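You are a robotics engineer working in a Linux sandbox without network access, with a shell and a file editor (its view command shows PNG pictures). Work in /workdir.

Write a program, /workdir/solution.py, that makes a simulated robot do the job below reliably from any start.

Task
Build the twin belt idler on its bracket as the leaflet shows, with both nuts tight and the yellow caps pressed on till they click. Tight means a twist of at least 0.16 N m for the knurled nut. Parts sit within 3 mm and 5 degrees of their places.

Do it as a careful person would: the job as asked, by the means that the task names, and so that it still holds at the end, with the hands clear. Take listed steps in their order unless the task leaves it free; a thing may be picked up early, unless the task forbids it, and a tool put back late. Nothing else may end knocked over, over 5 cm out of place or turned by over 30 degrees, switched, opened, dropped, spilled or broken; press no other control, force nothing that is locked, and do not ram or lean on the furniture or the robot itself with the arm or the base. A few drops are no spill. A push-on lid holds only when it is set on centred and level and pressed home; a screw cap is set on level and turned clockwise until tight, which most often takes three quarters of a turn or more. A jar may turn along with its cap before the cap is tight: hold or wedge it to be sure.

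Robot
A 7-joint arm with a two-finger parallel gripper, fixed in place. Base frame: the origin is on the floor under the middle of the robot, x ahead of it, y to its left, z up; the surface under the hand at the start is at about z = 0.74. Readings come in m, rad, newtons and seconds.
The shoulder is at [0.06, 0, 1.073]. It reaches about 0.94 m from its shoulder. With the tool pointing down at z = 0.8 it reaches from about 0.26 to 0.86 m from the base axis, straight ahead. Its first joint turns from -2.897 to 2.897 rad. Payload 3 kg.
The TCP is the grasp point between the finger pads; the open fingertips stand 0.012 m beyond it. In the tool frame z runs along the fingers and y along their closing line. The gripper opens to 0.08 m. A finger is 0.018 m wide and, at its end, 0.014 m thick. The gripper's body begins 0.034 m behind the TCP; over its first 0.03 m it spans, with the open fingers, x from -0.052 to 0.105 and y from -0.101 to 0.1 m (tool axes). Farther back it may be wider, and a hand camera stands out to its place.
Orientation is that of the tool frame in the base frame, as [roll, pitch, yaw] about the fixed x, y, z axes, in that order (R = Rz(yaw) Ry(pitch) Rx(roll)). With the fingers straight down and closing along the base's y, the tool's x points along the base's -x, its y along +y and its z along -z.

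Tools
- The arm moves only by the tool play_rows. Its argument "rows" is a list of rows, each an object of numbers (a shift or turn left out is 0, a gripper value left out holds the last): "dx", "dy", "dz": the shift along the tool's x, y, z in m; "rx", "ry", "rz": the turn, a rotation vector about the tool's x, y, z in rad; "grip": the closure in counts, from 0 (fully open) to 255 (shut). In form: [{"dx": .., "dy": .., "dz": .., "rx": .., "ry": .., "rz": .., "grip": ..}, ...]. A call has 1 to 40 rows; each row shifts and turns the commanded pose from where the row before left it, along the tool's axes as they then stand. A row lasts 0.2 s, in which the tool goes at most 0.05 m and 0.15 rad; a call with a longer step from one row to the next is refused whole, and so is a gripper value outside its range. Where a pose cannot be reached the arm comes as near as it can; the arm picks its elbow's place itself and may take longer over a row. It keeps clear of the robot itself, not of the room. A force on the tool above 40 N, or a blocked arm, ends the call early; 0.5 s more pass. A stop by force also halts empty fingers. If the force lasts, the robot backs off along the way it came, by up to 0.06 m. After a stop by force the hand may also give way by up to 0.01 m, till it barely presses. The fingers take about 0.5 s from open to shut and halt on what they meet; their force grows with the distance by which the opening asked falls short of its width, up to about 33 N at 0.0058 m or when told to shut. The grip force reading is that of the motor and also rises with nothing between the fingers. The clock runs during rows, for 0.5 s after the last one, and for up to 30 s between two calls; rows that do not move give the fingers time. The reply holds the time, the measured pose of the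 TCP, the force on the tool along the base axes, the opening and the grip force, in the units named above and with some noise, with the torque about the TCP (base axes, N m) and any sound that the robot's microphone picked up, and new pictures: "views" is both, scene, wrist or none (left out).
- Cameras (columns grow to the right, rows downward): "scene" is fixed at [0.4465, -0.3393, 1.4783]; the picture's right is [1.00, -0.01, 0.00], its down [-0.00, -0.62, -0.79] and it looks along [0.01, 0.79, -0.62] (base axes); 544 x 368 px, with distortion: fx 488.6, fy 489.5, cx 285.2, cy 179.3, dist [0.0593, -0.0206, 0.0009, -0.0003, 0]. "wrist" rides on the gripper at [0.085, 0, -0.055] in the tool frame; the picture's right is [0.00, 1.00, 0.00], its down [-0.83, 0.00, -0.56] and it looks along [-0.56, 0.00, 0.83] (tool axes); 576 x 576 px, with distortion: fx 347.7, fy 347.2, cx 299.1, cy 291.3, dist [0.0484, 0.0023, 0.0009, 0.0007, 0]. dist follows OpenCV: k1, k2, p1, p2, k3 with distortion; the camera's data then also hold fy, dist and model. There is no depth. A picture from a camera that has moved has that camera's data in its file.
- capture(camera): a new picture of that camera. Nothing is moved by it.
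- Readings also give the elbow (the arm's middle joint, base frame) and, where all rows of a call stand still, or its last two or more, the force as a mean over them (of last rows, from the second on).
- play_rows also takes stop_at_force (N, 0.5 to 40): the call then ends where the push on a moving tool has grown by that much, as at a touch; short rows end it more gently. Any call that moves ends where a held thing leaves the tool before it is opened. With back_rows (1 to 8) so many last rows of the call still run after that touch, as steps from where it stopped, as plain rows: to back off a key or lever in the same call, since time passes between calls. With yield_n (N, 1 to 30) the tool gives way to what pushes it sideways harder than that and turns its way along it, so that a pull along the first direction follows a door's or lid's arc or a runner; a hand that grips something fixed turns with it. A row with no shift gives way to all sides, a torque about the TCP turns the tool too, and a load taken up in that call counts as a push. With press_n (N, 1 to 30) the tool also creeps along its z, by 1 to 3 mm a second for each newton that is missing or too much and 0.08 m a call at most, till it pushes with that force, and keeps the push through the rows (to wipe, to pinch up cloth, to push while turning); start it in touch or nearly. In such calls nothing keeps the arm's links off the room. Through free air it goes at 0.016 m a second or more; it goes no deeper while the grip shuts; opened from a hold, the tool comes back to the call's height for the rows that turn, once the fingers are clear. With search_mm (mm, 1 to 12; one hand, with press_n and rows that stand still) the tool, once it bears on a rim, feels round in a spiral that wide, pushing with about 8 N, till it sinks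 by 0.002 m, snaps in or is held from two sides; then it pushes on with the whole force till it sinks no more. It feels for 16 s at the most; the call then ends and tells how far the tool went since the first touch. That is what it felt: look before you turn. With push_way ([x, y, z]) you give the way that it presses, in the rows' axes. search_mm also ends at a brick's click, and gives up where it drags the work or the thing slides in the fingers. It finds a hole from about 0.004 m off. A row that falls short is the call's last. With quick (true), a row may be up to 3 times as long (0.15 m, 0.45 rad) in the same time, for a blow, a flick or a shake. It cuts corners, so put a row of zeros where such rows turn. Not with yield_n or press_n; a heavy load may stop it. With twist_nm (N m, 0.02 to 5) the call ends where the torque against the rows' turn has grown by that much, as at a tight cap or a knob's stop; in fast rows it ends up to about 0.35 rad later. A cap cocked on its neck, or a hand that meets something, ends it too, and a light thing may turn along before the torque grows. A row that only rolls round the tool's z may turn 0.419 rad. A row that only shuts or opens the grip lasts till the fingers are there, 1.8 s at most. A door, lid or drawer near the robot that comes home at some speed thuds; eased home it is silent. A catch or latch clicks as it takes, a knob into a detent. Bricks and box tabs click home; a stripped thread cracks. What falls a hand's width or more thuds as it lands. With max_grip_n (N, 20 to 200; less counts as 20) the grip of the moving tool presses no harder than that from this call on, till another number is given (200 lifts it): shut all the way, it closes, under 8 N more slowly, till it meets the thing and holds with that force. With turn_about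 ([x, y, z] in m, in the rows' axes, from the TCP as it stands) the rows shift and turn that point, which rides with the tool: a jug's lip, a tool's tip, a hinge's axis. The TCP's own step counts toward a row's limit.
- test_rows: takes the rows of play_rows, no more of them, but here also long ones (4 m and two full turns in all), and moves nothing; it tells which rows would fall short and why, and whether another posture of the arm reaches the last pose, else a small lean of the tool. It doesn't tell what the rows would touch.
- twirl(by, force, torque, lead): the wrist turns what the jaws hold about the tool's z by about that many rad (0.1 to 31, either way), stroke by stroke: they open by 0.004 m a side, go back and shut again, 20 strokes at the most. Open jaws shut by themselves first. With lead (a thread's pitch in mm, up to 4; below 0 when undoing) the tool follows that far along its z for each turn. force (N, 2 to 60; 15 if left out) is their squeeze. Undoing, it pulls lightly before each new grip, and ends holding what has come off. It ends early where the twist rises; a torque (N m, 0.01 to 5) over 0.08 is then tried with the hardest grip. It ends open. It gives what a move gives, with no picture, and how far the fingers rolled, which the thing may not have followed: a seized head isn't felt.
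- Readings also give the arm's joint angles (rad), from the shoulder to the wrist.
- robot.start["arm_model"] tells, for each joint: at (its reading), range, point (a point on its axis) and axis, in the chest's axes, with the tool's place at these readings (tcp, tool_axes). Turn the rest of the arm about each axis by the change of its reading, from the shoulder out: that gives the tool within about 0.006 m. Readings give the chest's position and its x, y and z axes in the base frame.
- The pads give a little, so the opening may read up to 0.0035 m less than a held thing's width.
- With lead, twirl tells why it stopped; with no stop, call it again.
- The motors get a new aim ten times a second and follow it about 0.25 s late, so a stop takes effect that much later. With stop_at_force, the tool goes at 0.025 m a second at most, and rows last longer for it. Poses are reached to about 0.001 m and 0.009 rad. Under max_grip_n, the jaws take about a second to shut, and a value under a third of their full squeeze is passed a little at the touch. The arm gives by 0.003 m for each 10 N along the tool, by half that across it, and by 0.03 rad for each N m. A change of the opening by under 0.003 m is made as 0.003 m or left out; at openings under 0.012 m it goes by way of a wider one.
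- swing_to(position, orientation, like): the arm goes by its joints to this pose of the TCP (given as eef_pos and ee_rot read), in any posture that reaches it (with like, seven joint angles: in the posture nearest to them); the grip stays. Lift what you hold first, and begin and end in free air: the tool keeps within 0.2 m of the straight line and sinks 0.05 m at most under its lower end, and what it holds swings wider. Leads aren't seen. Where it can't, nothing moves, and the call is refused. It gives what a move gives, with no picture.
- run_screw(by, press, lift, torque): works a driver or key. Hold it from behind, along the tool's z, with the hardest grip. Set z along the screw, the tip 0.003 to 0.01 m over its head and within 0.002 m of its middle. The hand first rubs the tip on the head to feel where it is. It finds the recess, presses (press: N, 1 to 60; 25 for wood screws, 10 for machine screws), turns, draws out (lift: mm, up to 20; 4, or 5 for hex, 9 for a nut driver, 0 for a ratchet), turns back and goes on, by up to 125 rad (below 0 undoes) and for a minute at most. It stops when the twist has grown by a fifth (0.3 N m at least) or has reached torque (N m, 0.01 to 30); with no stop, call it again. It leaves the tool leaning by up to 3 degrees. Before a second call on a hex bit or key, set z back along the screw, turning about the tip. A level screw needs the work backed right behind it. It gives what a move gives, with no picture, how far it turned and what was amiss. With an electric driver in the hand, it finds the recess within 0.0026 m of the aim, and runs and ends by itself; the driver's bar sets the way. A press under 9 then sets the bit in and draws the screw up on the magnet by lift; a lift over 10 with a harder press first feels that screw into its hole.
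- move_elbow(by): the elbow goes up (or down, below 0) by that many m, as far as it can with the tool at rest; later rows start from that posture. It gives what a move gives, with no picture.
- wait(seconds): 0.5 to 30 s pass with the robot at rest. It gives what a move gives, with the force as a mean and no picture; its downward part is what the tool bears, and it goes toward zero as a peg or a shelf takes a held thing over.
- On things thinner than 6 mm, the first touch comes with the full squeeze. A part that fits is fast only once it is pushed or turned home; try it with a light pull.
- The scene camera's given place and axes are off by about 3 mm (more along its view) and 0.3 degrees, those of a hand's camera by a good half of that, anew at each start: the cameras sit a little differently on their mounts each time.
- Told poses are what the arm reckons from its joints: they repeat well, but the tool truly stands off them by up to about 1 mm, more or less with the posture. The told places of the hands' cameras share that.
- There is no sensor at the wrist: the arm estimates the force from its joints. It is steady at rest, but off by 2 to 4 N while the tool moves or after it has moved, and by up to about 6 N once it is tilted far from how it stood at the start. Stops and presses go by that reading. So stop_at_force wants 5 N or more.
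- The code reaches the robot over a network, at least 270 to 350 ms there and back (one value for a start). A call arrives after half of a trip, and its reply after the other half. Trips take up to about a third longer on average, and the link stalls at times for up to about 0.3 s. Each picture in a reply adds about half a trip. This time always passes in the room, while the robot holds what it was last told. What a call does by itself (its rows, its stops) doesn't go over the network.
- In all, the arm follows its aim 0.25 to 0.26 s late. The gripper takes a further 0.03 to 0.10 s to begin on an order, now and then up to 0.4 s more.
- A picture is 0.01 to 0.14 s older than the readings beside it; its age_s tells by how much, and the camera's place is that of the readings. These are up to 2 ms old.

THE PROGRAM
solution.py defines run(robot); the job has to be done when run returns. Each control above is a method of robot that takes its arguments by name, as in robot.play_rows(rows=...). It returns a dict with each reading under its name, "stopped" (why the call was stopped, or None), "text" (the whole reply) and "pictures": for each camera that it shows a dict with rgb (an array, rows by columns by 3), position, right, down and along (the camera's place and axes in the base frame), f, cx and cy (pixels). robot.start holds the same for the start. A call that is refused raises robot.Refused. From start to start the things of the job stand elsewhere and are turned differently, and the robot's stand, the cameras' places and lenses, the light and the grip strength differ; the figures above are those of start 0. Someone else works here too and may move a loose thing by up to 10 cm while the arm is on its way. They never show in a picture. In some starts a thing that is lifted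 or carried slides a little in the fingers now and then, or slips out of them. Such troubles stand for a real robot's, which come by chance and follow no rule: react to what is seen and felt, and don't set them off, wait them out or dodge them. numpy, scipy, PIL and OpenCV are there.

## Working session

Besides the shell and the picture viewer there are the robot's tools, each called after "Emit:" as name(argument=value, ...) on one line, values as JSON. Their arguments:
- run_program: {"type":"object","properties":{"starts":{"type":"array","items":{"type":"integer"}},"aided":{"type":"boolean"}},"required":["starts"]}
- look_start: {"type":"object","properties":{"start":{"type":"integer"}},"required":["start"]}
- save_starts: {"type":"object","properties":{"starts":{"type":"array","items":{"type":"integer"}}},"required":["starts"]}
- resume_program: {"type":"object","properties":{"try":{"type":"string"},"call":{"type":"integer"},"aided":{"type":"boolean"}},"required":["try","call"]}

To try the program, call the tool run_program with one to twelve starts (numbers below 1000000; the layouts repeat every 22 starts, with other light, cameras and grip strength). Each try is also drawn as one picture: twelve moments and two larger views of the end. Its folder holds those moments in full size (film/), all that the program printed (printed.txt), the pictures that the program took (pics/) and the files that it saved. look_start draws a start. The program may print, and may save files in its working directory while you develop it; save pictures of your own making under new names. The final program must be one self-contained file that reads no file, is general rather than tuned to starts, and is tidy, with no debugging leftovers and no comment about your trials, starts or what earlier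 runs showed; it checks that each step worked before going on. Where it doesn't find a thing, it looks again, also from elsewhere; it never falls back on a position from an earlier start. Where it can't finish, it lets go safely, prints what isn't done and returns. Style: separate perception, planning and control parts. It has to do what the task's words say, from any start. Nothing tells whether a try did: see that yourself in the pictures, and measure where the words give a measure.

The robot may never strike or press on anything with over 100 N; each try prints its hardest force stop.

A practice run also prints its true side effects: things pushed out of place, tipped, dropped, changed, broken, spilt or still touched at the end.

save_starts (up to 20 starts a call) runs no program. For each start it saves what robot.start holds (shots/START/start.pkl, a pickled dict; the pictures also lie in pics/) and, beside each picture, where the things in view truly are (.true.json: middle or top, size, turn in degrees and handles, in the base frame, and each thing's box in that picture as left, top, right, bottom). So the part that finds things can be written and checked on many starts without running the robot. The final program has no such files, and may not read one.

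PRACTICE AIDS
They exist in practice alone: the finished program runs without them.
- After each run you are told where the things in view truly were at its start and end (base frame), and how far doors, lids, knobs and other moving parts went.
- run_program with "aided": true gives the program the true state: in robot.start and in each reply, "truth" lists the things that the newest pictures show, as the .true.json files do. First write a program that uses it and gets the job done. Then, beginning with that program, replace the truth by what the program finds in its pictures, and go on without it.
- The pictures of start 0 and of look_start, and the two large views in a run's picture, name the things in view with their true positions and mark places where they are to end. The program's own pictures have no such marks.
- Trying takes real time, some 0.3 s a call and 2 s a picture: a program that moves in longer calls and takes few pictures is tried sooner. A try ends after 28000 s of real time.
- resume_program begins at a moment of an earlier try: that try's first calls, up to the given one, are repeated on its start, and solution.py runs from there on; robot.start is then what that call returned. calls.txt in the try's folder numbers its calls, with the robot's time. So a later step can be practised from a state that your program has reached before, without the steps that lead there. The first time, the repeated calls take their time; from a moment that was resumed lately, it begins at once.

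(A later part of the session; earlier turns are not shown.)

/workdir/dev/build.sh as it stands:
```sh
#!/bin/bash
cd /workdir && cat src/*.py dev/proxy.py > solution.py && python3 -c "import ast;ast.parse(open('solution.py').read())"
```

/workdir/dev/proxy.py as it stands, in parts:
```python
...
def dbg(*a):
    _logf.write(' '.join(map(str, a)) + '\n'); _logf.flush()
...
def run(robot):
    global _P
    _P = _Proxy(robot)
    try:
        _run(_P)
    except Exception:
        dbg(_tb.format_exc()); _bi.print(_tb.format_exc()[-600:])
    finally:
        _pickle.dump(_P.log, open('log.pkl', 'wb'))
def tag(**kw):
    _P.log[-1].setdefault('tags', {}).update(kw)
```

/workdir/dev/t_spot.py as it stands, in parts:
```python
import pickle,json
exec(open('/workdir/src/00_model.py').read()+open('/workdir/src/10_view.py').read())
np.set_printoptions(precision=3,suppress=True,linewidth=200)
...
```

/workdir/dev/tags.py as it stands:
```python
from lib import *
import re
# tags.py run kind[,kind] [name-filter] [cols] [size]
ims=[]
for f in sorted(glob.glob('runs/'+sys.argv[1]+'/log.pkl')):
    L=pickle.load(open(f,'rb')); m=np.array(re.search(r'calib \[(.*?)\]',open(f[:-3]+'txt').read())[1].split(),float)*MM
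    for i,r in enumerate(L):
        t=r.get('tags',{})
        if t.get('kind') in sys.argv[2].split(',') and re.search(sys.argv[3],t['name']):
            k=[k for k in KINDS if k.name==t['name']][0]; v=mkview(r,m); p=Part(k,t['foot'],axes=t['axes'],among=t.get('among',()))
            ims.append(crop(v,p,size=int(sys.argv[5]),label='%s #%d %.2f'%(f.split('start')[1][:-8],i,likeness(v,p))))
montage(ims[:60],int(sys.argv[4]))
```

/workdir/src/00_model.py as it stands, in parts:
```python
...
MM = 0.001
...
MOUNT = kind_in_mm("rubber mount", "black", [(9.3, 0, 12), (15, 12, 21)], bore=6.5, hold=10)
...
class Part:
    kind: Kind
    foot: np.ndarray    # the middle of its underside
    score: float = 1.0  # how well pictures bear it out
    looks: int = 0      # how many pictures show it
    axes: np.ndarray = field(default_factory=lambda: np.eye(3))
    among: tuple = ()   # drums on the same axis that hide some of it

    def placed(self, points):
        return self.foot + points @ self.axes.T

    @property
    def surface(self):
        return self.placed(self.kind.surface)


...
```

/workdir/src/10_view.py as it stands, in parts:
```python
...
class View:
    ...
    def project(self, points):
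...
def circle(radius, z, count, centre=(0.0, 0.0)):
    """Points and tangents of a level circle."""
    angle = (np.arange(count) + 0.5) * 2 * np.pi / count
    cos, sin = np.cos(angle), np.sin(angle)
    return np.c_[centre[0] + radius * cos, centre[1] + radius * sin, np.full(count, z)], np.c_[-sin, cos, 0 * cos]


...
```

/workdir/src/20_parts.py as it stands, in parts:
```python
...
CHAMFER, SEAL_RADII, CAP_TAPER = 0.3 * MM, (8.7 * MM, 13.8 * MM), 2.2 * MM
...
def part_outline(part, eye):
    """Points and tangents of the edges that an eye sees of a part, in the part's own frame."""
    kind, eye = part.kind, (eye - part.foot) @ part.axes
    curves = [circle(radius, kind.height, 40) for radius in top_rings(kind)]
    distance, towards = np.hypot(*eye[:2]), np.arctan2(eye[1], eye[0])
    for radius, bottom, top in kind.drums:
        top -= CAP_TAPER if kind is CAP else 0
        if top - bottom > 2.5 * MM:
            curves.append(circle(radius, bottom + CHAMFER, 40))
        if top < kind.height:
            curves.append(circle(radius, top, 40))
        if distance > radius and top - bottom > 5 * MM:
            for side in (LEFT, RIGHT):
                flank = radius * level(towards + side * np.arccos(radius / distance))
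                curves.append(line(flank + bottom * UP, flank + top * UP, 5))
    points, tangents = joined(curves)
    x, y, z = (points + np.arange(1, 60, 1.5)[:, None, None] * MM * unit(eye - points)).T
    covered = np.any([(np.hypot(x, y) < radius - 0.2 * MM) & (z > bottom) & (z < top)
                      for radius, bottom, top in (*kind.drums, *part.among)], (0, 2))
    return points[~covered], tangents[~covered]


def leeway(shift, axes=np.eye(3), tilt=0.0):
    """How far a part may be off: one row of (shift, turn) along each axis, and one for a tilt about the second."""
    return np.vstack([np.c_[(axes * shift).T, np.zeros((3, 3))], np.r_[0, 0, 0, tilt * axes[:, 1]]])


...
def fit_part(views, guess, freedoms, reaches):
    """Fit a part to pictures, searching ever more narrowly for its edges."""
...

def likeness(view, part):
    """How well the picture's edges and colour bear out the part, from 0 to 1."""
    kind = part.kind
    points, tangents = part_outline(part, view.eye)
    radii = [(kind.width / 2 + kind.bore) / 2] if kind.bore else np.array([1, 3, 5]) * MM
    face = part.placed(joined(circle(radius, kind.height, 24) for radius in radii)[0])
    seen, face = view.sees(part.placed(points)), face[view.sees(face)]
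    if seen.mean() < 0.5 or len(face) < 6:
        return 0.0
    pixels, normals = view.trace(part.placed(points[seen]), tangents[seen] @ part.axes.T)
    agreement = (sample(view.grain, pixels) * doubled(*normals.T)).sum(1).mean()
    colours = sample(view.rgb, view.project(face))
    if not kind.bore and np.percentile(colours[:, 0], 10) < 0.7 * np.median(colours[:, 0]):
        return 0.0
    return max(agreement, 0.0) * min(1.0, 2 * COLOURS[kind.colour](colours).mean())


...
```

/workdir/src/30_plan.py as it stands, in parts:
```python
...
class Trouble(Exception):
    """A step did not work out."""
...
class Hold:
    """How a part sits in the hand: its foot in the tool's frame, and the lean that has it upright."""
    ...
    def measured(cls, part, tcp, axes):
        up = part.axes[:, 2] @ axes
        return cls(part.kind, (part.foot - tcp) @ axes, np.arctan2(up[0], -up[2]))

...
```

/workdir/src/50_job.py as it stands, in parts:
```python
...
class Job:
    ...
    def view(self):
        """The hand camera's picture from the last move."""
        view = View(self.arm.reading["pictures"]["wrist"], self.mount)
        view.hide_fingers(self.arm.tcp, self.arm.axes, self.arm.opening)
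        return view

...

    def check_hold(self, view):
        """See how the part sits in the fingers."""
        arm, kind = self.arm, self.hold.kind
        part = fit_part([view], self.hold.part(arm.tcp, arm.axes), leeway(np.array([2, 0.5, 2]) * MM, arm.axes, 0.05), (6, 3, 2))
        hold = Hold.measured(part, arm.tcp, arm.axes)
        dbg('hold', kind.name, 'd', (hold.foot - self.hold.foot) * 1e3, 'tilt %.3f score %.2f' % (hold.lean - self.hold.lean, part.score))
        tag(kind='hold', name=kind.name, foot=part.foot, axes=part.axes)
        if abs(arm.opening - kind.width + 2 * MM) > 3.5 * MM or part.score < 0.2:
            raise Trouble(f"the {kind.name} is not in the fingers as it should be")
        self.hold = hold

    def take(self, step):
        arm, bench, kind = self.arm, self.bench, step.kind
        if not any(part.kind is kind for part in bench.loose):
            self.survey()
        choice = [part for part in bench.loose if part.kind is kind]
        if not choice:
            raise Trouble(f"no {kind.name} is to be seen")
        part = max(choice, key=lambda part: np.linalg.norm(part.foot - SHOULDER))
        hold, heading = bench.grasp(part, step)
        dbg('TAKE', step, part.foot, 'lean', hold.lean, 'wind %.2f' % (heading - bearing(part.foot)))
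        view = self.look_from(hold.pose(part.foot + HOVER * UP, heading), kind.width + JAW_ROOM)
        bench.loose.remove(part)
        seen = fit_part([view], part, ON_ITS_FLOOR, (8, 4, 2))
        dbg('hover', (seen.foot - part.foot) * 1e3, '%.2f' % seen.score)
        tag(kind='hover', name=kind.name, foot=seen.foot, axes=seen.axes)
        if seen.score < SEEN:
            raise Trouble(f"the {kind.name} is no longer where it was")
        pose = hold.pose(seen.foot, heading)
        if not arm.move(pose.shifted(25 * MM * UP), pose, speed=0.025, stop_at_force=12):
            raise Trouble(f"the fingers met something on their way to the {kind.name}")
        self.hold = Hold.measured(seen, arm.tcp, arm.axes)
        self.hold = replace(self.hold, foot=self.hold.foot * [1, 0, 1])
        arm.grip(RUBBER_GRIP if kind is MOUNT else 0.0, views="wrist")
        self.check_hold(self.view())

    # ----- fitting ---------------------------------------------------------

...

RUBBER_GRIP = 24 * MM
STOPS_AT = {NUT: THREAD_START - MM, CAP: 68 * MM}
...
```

View /workdir/pics/a.png

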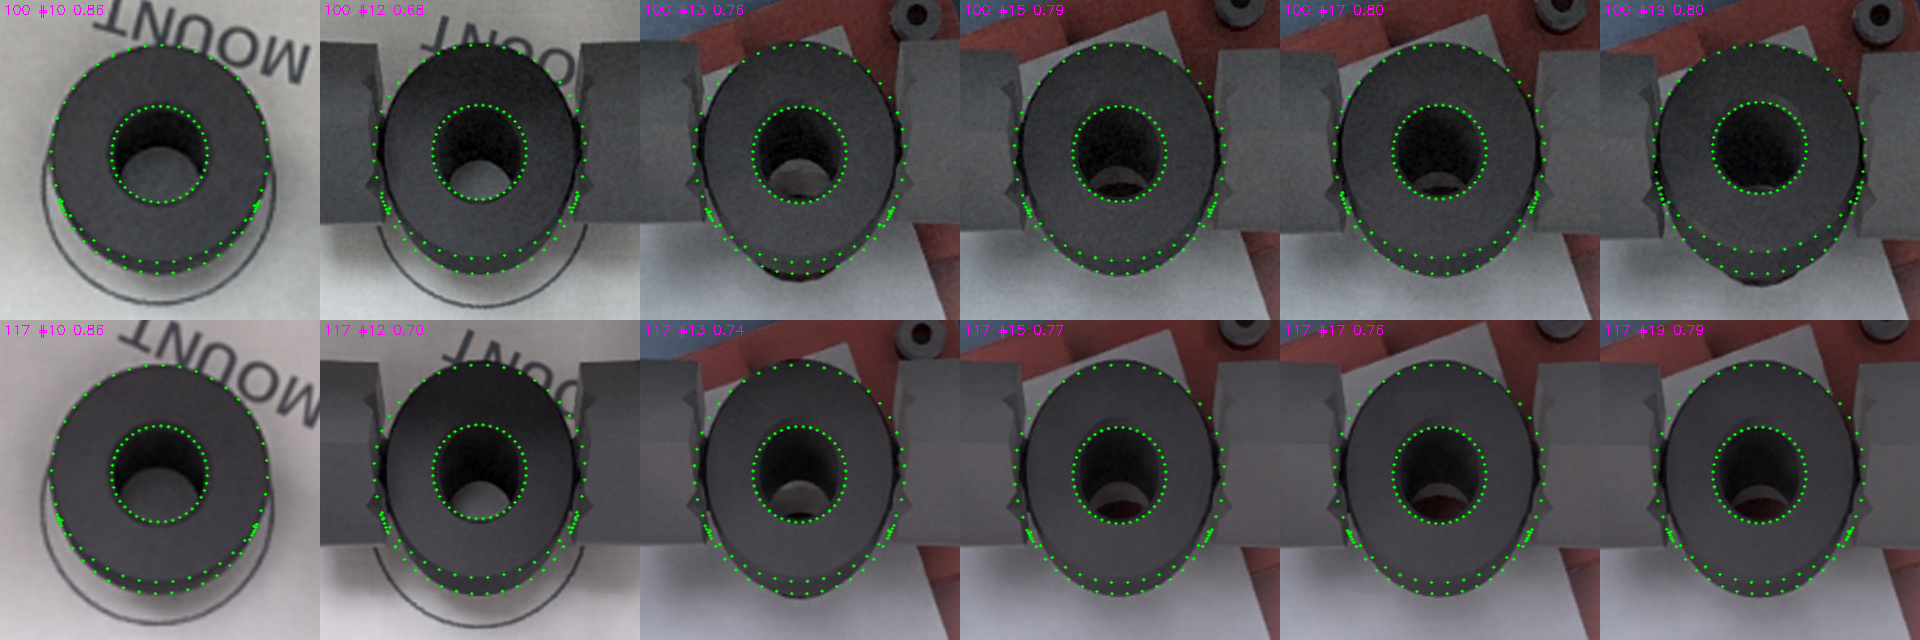

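```bash
cd /workdir && python3 - <<'EOF'
s=open('src/20_parts.py').read()
s=s.replace('''    distance, towards = np.hypot(*eye[:2])''','''    if kind is MOUNT and not part.among:
        curves.append(circle(kind.bore - CHAMFER, 0, 40))
    distance, towards = np.hypot(*eye[:2])''')
s=s.replace('''    covered = np.any([(np.hypot(x, y) < radius - 0.2 * MM) & (z > bottom) & (z < top)
                      for radius, bottom, top in (*kind.drums, *part.among)], (0, 2))
''','''    off_axis = np.hypot(x, y)
    walls = [(kind.bore - 0.2 * MM, *drum) for drum in kind.drums] + [(0.0, *drum) for drum in part.among]
    covered = np.any([(off_axis > inner) & (off_axis < outer - 0.2 * MM) & (z > bottom) & (z < top)
                      for inner, outer, bottom, top in walls], (0, 2))
''')
s=s.replace("    return points[~covered], tangents[~covered]","    return points[~covered] * [1 + 0.6 * part.squash, 1 - part.squash, 1], tangents[~covered]")
s=s.replace('''def likeness(view''','''def pixels_apart(view, part, other):
    """How far the outlines of two fits of one part lie apart in the picture."""
    points = part_outline(part, view.eye)[0]
    return np.linalg.norm(view.project(part.placed(points)) - view.project(other.placed(points)), axis=1).mean()


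def likeness(view''')
open('src/20_parts.py','w').write(s)
s=open('src/00_model.py').read()
s=s.replace('''that hide some of it
''','''that hide some of it
    squash: float = 0.0  # the share by which a grip narrows it along its y
''')
open('src/00_model.py','w').write(s)
s=open('src/50_job.py').read()
i=s.index('    def check_hold'); j=s.index('    def take(')
s=s[:i]+'''    def see_hold(self, view, expected, freedoms):
        """How the picture has the part in the fingers, and how many pixels that is from what was expected."""
        arm, kind = self.arm, expected.kind
        guess = expected.part(arm.tcp, arm.axes)
        if kind is MOUNT:
            guess = replace(guess, squash=0.7 * (1 - arm.opening / kind.width))
        part = fit_part([view], guess, freedoms, (6, 3, 2))
        hold = Hold.measured(part, arm.tcp, arm.axes)
        dbg('hold', kind.name, 'd', (hold.foot - expected.foot) * 1e3, 'tilt %.3f score %.2f px %.1f' % (hold.lean - expected.lean, part.score, pixels_apart(view, guess, part)))
        tag(kind='hold', name=kind.name, foot=part.foot, axes=part.axes, squash=part.squash)
        if abs(arm.opening - kind.width + 2 * MM) > 3.5 * MM or part.score < 0.2:
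            raise Trouble(f"the {kind.name} is not in the fingers as it should be")
        return hold, pixels_apart(view, guess, part)

    def check_hold(self, view):
        """Follow the part if it has slid in the fingers since the last look."""
        before, hold = self.last_seen, self.hold
        seen, apart = self.see_hold(view, before, leeway(np.array([2, 0.3, 2]) * MM, self.arm.axes, 0.05))
        if apart > 2:
            self.hold = Hold(hold.kind, hold.foot + seen.foot - before.foot, hold.lean + seen.lean - before.lean)
            self.last_seen = seen
            dbg('SLID')

'''+s[j:]
s=s.replace('''        self.check_hold(self.view())

''','''        self.last_seen, apart = self.see_hold(self.view(), self.hold, leeway(np.array([2, 2, 1]) * MM))
        if apart > 5:
            self.hold = self.last_seen

''')
s=s.replace("RUBBER_GRIP = 24","RUBBER_GRIP = 26.5")
open('src/50_job.py','w').write(s)
s=open('dev/tags.py').read()
s=s.replace("among=t.get('among',()))","among=t.get('among',()),squash=t.get('squash',0))")
open('dev/tags.py','w').write(s)
s=open('dev/proxy.py').read()
s=s.replace("_tb.format_exc()[-600:]","_tb.format_exc()[-150:]").replace("l[:160]","l[:110]")
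open('dev/proxy.py','w').write(s)
EOF
dev/build.sh
```

```text
(no output)
```

Emit:
run_program(starts=[100,109,117], aided=true)

```text
start 100: the program ran to its end; ended at 253 s after 83 calls; force stops 0; side effects: idler tube0 is still touched; picture: runs/015_start100/film.png
truly, at the start (base frame, m): spacer ring middle [0.123, 0.686, 0.753], turned -27.0 degrees; ball bearing middle [0.153, 0.761, 0.753], turned -27.0 degrees; ball bearing middle [0.263, 0.703, 0.753], turned -27.0 degrees; distance tube middle [0.23, 0.63, 0.755], turned -27.0 degrees; plain pulley middle [0.672, 0.419, 0.764], turned -55.0 degrees; dust shield middle [0.605, 0.372, 0.753], turned -55.0 degrees; rubber mount middle [0.233, 0.809, 0.758], turned -27.0 degrees; mount liner middle [0.78, 0.287, 0.761], turned -55.0 degrees; spacer ring middle [0.176, 0.658, 0.753], turned -27.0 degrees; ball bearing middle [0.208, 0.732, 0.753], turned -27.0 degrees; ball bearing middle [0.318, 0.675, 0.753], turned -27.0 degrees; distance tube middle [0.278, 0.605, 0.755], turned -27.0 degrees; ribbed pulley middle [0.724, 0.345, 0.764], turned -55.0 degrees; dust shield middle [0.654, 0.302, 0.753], turned -55.0 degrees; rubber mount middle [0.312, 0.768, 0.758], turned -27.0 degrees; mount liner middle [0.731, 0.252, 0.761], turned -55.0 degrees
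truly, at the end (base frame, m): spacer ring middle [0.458, 0.588, 0.767], turned -56.0 degrees; ball bearing middle [0.458, 0.588, 0.777], turned -56.0 degrees; ball bearing middle [0.263, 0.703, 0.753], turned -28.0 degrees; distance tube middle [0.457, 0.585, 0.861], turned -46.0 degrees; plain pulley middle [0.672, 0.419, 0.764], turned -55.0 degrees; dust shield middle [0.605, 0.372, 0.753], turned -55.0 degrees; rubber mount middle [0.421, 0.625, 0.76], turned -74.0 degrees; mount liner middle [0.421, 0.625, 0.766], turned -40.0 degrees; spacer ring middle [0.518, 0.529, 0.767], turned -58.0 degrees; ball bearing middle [0.517, 0.529, 0.777], turned -56.0 degrees; ball bearing middle [0.318, 0.675, 0.753], turned -28.0 degrees; distance tube middle [0.279, 0.605, 0.755], turned -28.0 degrees; ribbed pulley middle [0.724, 0.345, 0.764], turned -55.0 degrees; dust shield middle [0.654, 0.302, 0.753], turned -55.0 degrees; rubber mount middle [0.555, 0.492, 0.76], turned -38.0 degrees; mount liner middle [0.555, 0.493, 0.766], turned -18.0 degrees
_on(step)
  File "solution.py", line 1090, in set_on
    raise Trouble(f"the {step} does not go on")
<run_path>.Trouble: the left tube does not go on

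start 109: the program ran to its end; ended at 270 s after 83 calls; force stops 0; side effects: idler tube0 is still touched; picture: runs/015_start109/film.png
truly, at the start (base frame, m): spacer ring middle [0.061, 0.699, 0.753], turned -46.0 degrees; ball bearing middle [0.113, 0.761, 0.753], turned -46.0 degrees; ball bearing middle [0.199, 0.672, 0.753], turned -46.0 degrees; distance tube middle [0.144, 0.613, 0.755], turned -46.0 degrees; plain pulley middle [0.73, 0.437, 0.764], turned -43.0 degrees; dust shield middle [0.674, 0.376, 0.753], turned -43.0 degrees; rubber mount middle [0.204, 0.782, 0.758], turned -46.0 degrees; mount liner middle [0.863, 0.33, 0.761], turned -43.0 degrees; spacer ring middle [0.102, 0.656, 0.753], turned -46.0 degrees; ball bearing middle [0.156, 0.716, 0.753], turned -46.0 degrees; ball bearing middle [0.242, 0.627, 0.753], turned -46.0 degrees; distance tube middle [0.182, 0.574, 0.755], turned -46.0 degrees; ribbed pulley middle [0.796, 0.376, 0.764], turned -43.0 degrees; dust shield middle [0.736, 0.319, 0.753], turned -43.0 degrees; mount liner middle [0.822, 0.286, 0.761], turned -43.0 degrees; knurled nut middle [0.615, 0.33, 0.754], turned -43.0 degrees
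truly, at the end (base frame, m): ball bearing middle [0.458, 0.588, 0.777], turned -96.0 degrees; ball bearing middle [0.199, 0.672, 0.753], turned -46.0 degrees; distance tube middle [0.459, 0.589, 0.858], turned -73.0 degrees; plain pulley middle [0.73, 0.437, 0.764], turned -43.0 degrees; dust shield middle [0.674, 0.376, 0.753], turned -43.0 degrees; rubber mount middle [0.421, 0.625, 0.76], turned -101.0 degrees; mount liner middle [0.422, 0.625, 0.766], turned -34.0 degrees; spacer ring middle [0.517, 0.529, 0.767], turned -83.0 degrees; ball bearing middle [0.517, 0.529, 0.777], turned -79.0 degrees; ball bearing middle [0.242, 0.627, 0.753], turned -46.0 degrees; distance tube middle [0.182, 0.574, 0.755], turned -46.0 degrees; ribbed pulley middle [0.796, 0.376, 0.764], turned -43.0 degrees; dust shield middle [0.736, 0.319, 0.753], turned -43.0 degrees; rubber mount middle [0.554, 0.492, 0.76], turned -60.0 degrees; mount liner middle [0.554, 0.492, 0.766], turned -7.0 degrees; knurled nut middle [0.615, 0.33, 0.754], turned -43.0 degrees
_on(step)
  File "solution.py", line 1090, in set_on
    raise Trouble(f"the {step} does not go on")
<run_path>.Trouble: the left tube does not go on

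start 117: the program ran to its end; ended at 319 s after 105 calls; force stops 0; side effects: idler tube1 is still touched; picture: runs/015_start117/film.png
truly, at the start (base frame, m): spacer ring middle [0.104, 0.745, 0.753], turned -36.0 degrees; ball bearing middle [0.144, 0.815, 0.753], turned -36.0 degrees; ball bearing middle [0.245, 0.742, 0.753], turned -36.0 degrees; distance tube middle [0.201, 0.675, 0.755], turned -36.0 degrees; plain pulley middle [0.675, 0.389, 0.764], turned -42.0 degrees; dust shield middle [0.62, 0.328, 0.753], turned -42.0 degrees; rubber mount middle [0.23, 0.851, 0.758], turned -36.0 degrees; mount liner middle [0.81, 0.285, 0.761], turned -42.0 degrees; spacer ring middle [0.153, 0.71, 0.753], turned -36.0 degrees; ball bearing middle [0.195, 0.778, 0.753], turned -36.0 degrees; ball bearing middle [0.295, 0.706, 0.753], turned -36.0 degrees; distance tube middle [0.246, 0.643, 0.755], turned -36.0 degrees; ribbed pulley middle [0.742, 0.329, 0.764], turned -42.0 degrees; dust shield middle [0.684, 0.271, 0.753], turned -42.0 degrees; rubber mount middle [0.303, 0.798, 0.758], turned -36.0 degrees; mount liner middle [0.77, 0.24, 0.761], turned -42.0 degrees
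truly, at the end (base frame, m): spacer ring middle [0.458, 0.588, 0.767], turned -68.0 degrees; ball bearing middle [0.458, 0.588, 0.777], turned -64.0 degrees; distance tube middle [0.458, 0.588, 0.789], turned -48.0 degrees; plain pulley middle [0.675, 0.389, 0.764], turned -42.0 degrees; dust shield middle [0.62, 0.328, 0.753], turned -42.0 degrees; rubber mount middle [0.422, 0.625, 0.76], turned -76.0 degrees; mount liner middle [0.422, 0.625, 0.766], turned -31.0 degrees; spacer ring middle [0.518, 0.529, 0.767], turned -69.0 degrees; ball bearing middle [0.518, 0.529, 0.777], turned -67.0 degrees; ball bearing middle [0.295, 0.706, 0.753], turned -36.0 degrees; distance tube middle [0.519, 0.531, 0.857], turned -60.0 degrees; ribbed pulley middle [0.742, 0.329, 0.764], turned -42.0 degrees; dust shield middle [0.684, 0.271, 0.753], turned -42.0 degrees; rubber mount middle [0.555, 0.492, 0.76], turned -56.0 degrees; mount liner middle [0.555, 0.492, 0.766], turned -4.0 degrees; knurled nut middle [0.562, 0.28, 0.754], turned -42.0 degrees
on(step)
  File "solution.py", line 1090, in set_on
    raise Trouble(f"the {step} does not go on")
<run_path>.Trouble: the right tube does not go on
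```

```bash
cd /workdir; grep -v '^  #' runs/015_start100/log.txt | cut -c1-120 | tail -n +3 | head -170
```

```text
TAKE left rubber mount [0.2328 0.8091 0.7482] lean 0.6 wind 6.28
hover [0.2269 0.6713 0.1128] 0.87
hold rubber mount d [-1.5448  0.2876  1.2202] tilt 0.000 score 0.70 px 1.1
hold rubber mount d [-0.3404 -0.0456  0.3141] tilt 0.024 score 0.81 px 1.6
refit [ 0.6667 -0.1674  0.4114] -0.0024 0.93
INSERT left rubber mount 0 wind 5.78 release -9.0 reached -8.9 [-0.3369  0.3792  0.1087]
SEAT left rubber mount [0.2531 0.4268 1.1579] 0.84
TAKE right rubber mount [0.3126 0.7674 0.7482] lean 0.6 wind 6.28
hover [0.2856 0.6509 0.0931] 0.87
hold rubber mount d [-1.1934  0.3381  0.8154] tilt -0.000 score 0.70 px 1.2
hold rubber mount d [ 0.407   0.1039 -0.2858] tilt 0.022 score 0.74 px 1.4
refit [0.5926 0.3896 0.5296] 0.0003 0.98
INSERT right rubber mount 0 wind 6.58 release -8.0 reached -8.0 [ 0.2397 -0.0378 -0.0381]
SEAT right rubber mount [ 0.8338 -0.2945  1.3429] 0.87
TAKE left liner [0.7805 0.2868 0.7483] lean 0.6 wind 6.18
hover [0.8867 0.1904 0.0475] 0.89
hold liner d [-1.1368  0.1803  0.37  ] tilt -0.000 score 0.82 px 1.5
hold liner d [-0.3479 -0.2474 -1.3224] tilt 0.056 score 0.95 px 1.0
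refit [0.5584 0.2081 0.3145] -0.0015 0.90
INSERT left liner 0 wind 5.78 release -3.0 reached -2.7 [1.0197 0.8775 0.3323]
SEAT left liner [ 0.1076  0.1559 -1.4954] 0.98
TAKE right liner [0.7313 0.2523 0.7483] lean 0.6 wind 6.28
hover [ 0.1342 -0.6704 -0.0384] 0.77
hold liner d [0.7786 0.3652 0.1083] tilt 0.000 score 0.59 px 2.4
hold liner d [-1.6485 -0.1048 -0.3216] tilt 0.060 score 0.95 px 0.9
refit [0.7527 0.413  0.4381] 0.0003 1.00
INSERT right liner 0 wind 6.48 release -6.0 reached -6.2 [ 0.1924 -0.1653 -0.1724]
SEAT right liner [ 0.4197 -0.1885 -1.1965] 0.98
TAKE left spacer [0.1233 0.6857 0.7482] lean 0.0 wind 3.14
hover [-0.2702  0.3357 -0.1573] 0.83
hold spacer d [-0.8357  0.2463  0.4816] tilt 0.000 score 0.75 px 1.0
hold spacer d [ 0.4111 -0.2225 -0.1195] tilt -0.011 score 0.75 px 0.9
refit [-0.17   -0.2564 -0.134 ] 0.0005 1.00
INSERT left spacer 0 wind 3.14 release 29.0 reached 49.9 [ 0.2818  0.3447 20.9018]
hold spacer d [ 0.3416 -0.0453 -0.4152] tilt -0.016 score 0.78 px 0.8
refit [-0.0801 -0.2114 -0.1695] 0.0005 1.00
INSERT left spacer 1 wind 3.14 release 29.0 reached 29.1 [0.0912 0.299  0.1373]
SEAT left spacer [ 0.2824 -0.1208  0.482 ] 0.86
TAKE right spacer [0.1766 0.658  0.7482] lean 0.0 wind 3.14
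hover [-0.2706  0.3742 -0.1414] 0.85
hold spacer d [-0.7554  0.2096  0.3244] tilt 0.000 score 0.72 px 1.0
hold spacer d [ 0.2392 -0.2174 -0.2986] tilt -0.009 score 0.75 px 0.9
refit [-0.1647 -0.0311 -0.0718] 0.0001 0.99
INSERT right spacer 0 wind 3.14 release 30.0 reached 30.3 [-0.0459  0.0673  0.3463]
SEAT right spacer [0.1383 0.0987 0.6655] 0.81
TAKE left bearing [0.1532 0.7609 0.7482] lean 0.0 wind 3.14
hover [-0.4147 -0.8043  0.0277] 0.70
hold bearing d [-1.3107  0.1308  0.5725] tilt 0.000 score 0.74 px 1.3
hold bearing d [-0.8082 -0.1061 -0.1172] tilt 0.015 score 0.74 px 1.8
refit [-0.0001 -0.1041 -0.0005] 0.0003 1.00
INSERT left bearing 0 wind 3.14 release 30.0 reached 50.6 [ 0.0862  0.1522 20.5613]
hold bearing d [ 0.0062  0.1741 -0.0449] tilt -0.027 score 0.80 px 1.1
refit [-0.0304 -0.0872 -0.0506] 0.0003 1.00
INSERT left bearing 1 wind 3.14 release 30.0 reached 49.7 [ 0.2147 -0.0665 19.7114]
hold bearing d [ 0.6556  0.2703 -0.1944] tilt -0.033 score 0.80 px 1.2
refit [-0.242  -0.3512 -0.0478] 0.0002 1.00
INSERT left bearing 2 wind 3.14 release 30.0 reached 30.4 [-0.1744 -0.1032  0.4086]
SEAT left bearing [ 0.1568  0.1824 -0.1052] 0.88
TAKE right bearing [0.2082 0.732  0.7482] lean 0.0 wind 3.14
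hover [-0.1946 -0.4723 -0.0434] 0.71
hold bearing d [-1.0603  0.3783  0.5266] tilt 0.000 score 0.76 px 1.5
hold bearing d [ 0.2013 -0.3996  0.1395] tilt 0.000 score 0.78 px 1.6
refit [ 0.0785 -0.0783 -0.0971] 0.0002 1.00
INSERT right bearing 0 wind 3.14 release 31.0 reached 31.1 [0.1911 0.0073 0.1187]
SEAT right bearing [-0.0188  0.1956 -0.3903] 0.85
TAKE left tube [0.2309 0.6286 0.7482] lean 0.0 wind 3.14
hover [-1.1083 -0.7738  0.0119] 0.43
hold tube d [ 1.4597 -0.0385 -1.3087] tilt -0.000 score 0.36 px 1.0
hold tube d [-3.9314  0.0282  2.2341] tilt -0.006 score 0.54 px 2.0
SLID
refit [-0.0167 -0.1705 -0.0887] 0.0016 1.00
INSERT left tube 0 wind 3.14 release 26.0 reached 48.9 [-0.4994  0.9429 22.8698]
hold tube d [-4.2707  0.1689  2.3348] tilt 0.029 score 0.67 px 1.6
refit [-0.0466 -0.0442 -0.0624] 0.0041 1.00
INSERT left tube 1 wind 3.14 release 26.0 reached 47.8 [ 0.5048  0.9913 21.8435]
hold tube d [-4.1799  0.16    2.2391] tilt 0.035 score 0.67 px 1.6
refit [-0.3274 -0.1998 -0.053 ] 0.0039 1.00
INSERT left tube 2 wind 3.14 release 26.0 reached 46.1 [ 0.8798  1.141  20.134 ]
hold tube d [-4.2984  0.0194  2.1316] tilt 0.040 score 0.64 px 1.9
refit [ 0.0678 -0.31   -0.0049] 0.0041 1.00
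INSERT left tube 3 wind 3.14 release 26.0 reached 46.9 [ 0.2899  1.1566 20.886 ]
Traceback (most recent call last):
  File "solution.py", line 1196, in run
    _run(_P)
    ~~~~^^^^
  File "solution.py", line 1167, in run
    job.fit(step)
    ~~~~~~~^^^^^^
  File "solution.py", line 1148, in fit
    bracket = self.set_on(step)
  File "solution.py", line 1090, in set_on
    raise Trouble(f"the {step} does not go on")
<run_path>.Trouble: the left tube does not go on
```

```bash
cd /workdir && grep -h INSERT runs/015_start1{09,17}/log.txt | cut -c8-100; python3 dev/tags.py '015_start1*' hover,hold tube 7 270
```

```text
left rubber mount 0 wind 5.68 release -8.0 reached -2.2 [ 0.1073 -0.0115  5.7888]
left rubber mount 1 wind 5.68 release -8.0 reached -7.6 [-0.2053  0.2113  0.4267]
right rubber mount 0 wind 6.58 release -8.0 reached -8.2 [-0.0727  0.1225 -0.1778]
left liner 0 wind 5.78 release -4.0 reached -4.0 [-0.0639 -0.0861 -0.0399]
right liner 0 wind 6.48 release -5.0 reached -4.5 [-0.2205 -0.0467  0.5047]
left spacer 0 wind 3.14 release 29.0 reached 29.5 [0.1575 0.2356 0.4973]
right spacer 0 wind 3.14 release 30.0 reached 30.5 [0.1402 0.0528 0.554 ]
left bearing 0 wind 3.14 release 29.0 reached 28.1 [-0.0202  0.2306 -0.868 ]
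right bearing 0 wind 3.14 release 30.0 reached 30.2 [0.0479 0.2154 0.1959]
left tube 0 wind 3.14 release 28.0 reached 49.3 [-0.4912 -0.2594 21.3307]
left tube 1 wind 3.14 release 28.0 reached 49.5 [ 0.0553 -0.0477 21.4661]
left tube 2 wind 3.14 release 28.0 reached 49.4 [ 0.037   0.1372 21.4319]
left tube 3 wind 3.14 release 28.0 reached 48.7 [ 0.0796 -0.0255 20.6881]
left rubber mount 0 wind 5.78 release -7.0 reached -4.9 [-0.2952  0.5319  2.1168]
right rubber mount 0 wind 6.58 release -7.0 reached -6.2 [ 0.0991 -0.3205  0.8001]
left liner 0 wind 5.78 release -4.0 reached 17.6 [ 0.2774  0.4173 21.6412]
left liner 1 wind 5.78 release -4.0 reached -3.4 [-0.0684 -0.1264  0.606 ]
right liner 0 wind 6.48 release -4.0 reached 5.2 [ 0.0431 -0.0677  9.1696]
right liner 1 wind 6.48 release -4.0 reached -3.8 [ 0.5355 -0.0401  0.1739]
left spacer 0 wind 3.14 release 30.0 reached 30.9 [-0.1011  0.2238  0.9164]
right spacer 0 wind 3.14 release 30.0 reached 29.2 [ 0.0743 -0.2378 -0.7582]
left bearing 0 wind 6.28 release 32.0 reached 32.2 [0.183  0.4835 0.2365]
right bearing 0 wind 6.28 release 28.0 reached 27.4 [-0.1285 -0.1854 -0.5666]
left tube 0 wind 3.14 release 28.0 reached 50.2 [-0.1791  0.0736 22.1853]
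left tube 1 wind 3.14 release 28.0 reached 50.3 [-0.0494  0.0443 22.2554]
left tube 2 wind 3.14 release 28.0 reached 51.2 [-0.2115 -0.0279 23.1851]
left tube 3 wind 3.14 release 28.0 reached 28.3 [-0.2795 -0.1072  0.2654]
right tube 0 wind 3.14 release 28.0 reached 74.8 [-0.2781  0.001  46.8197]
right tube 1 wind 3.14 release 29.0 reached 76.1 [ 0.0213  0.3704 47.1213]
right tube 2 wind 3.14 release 29.0 reached 75.2 [ 0.086  -0.2458 46.1629]
right tube 3 wind 3.14 release 29.0 reached 74.6 [-0.0266  0.0021 45.6414]
```

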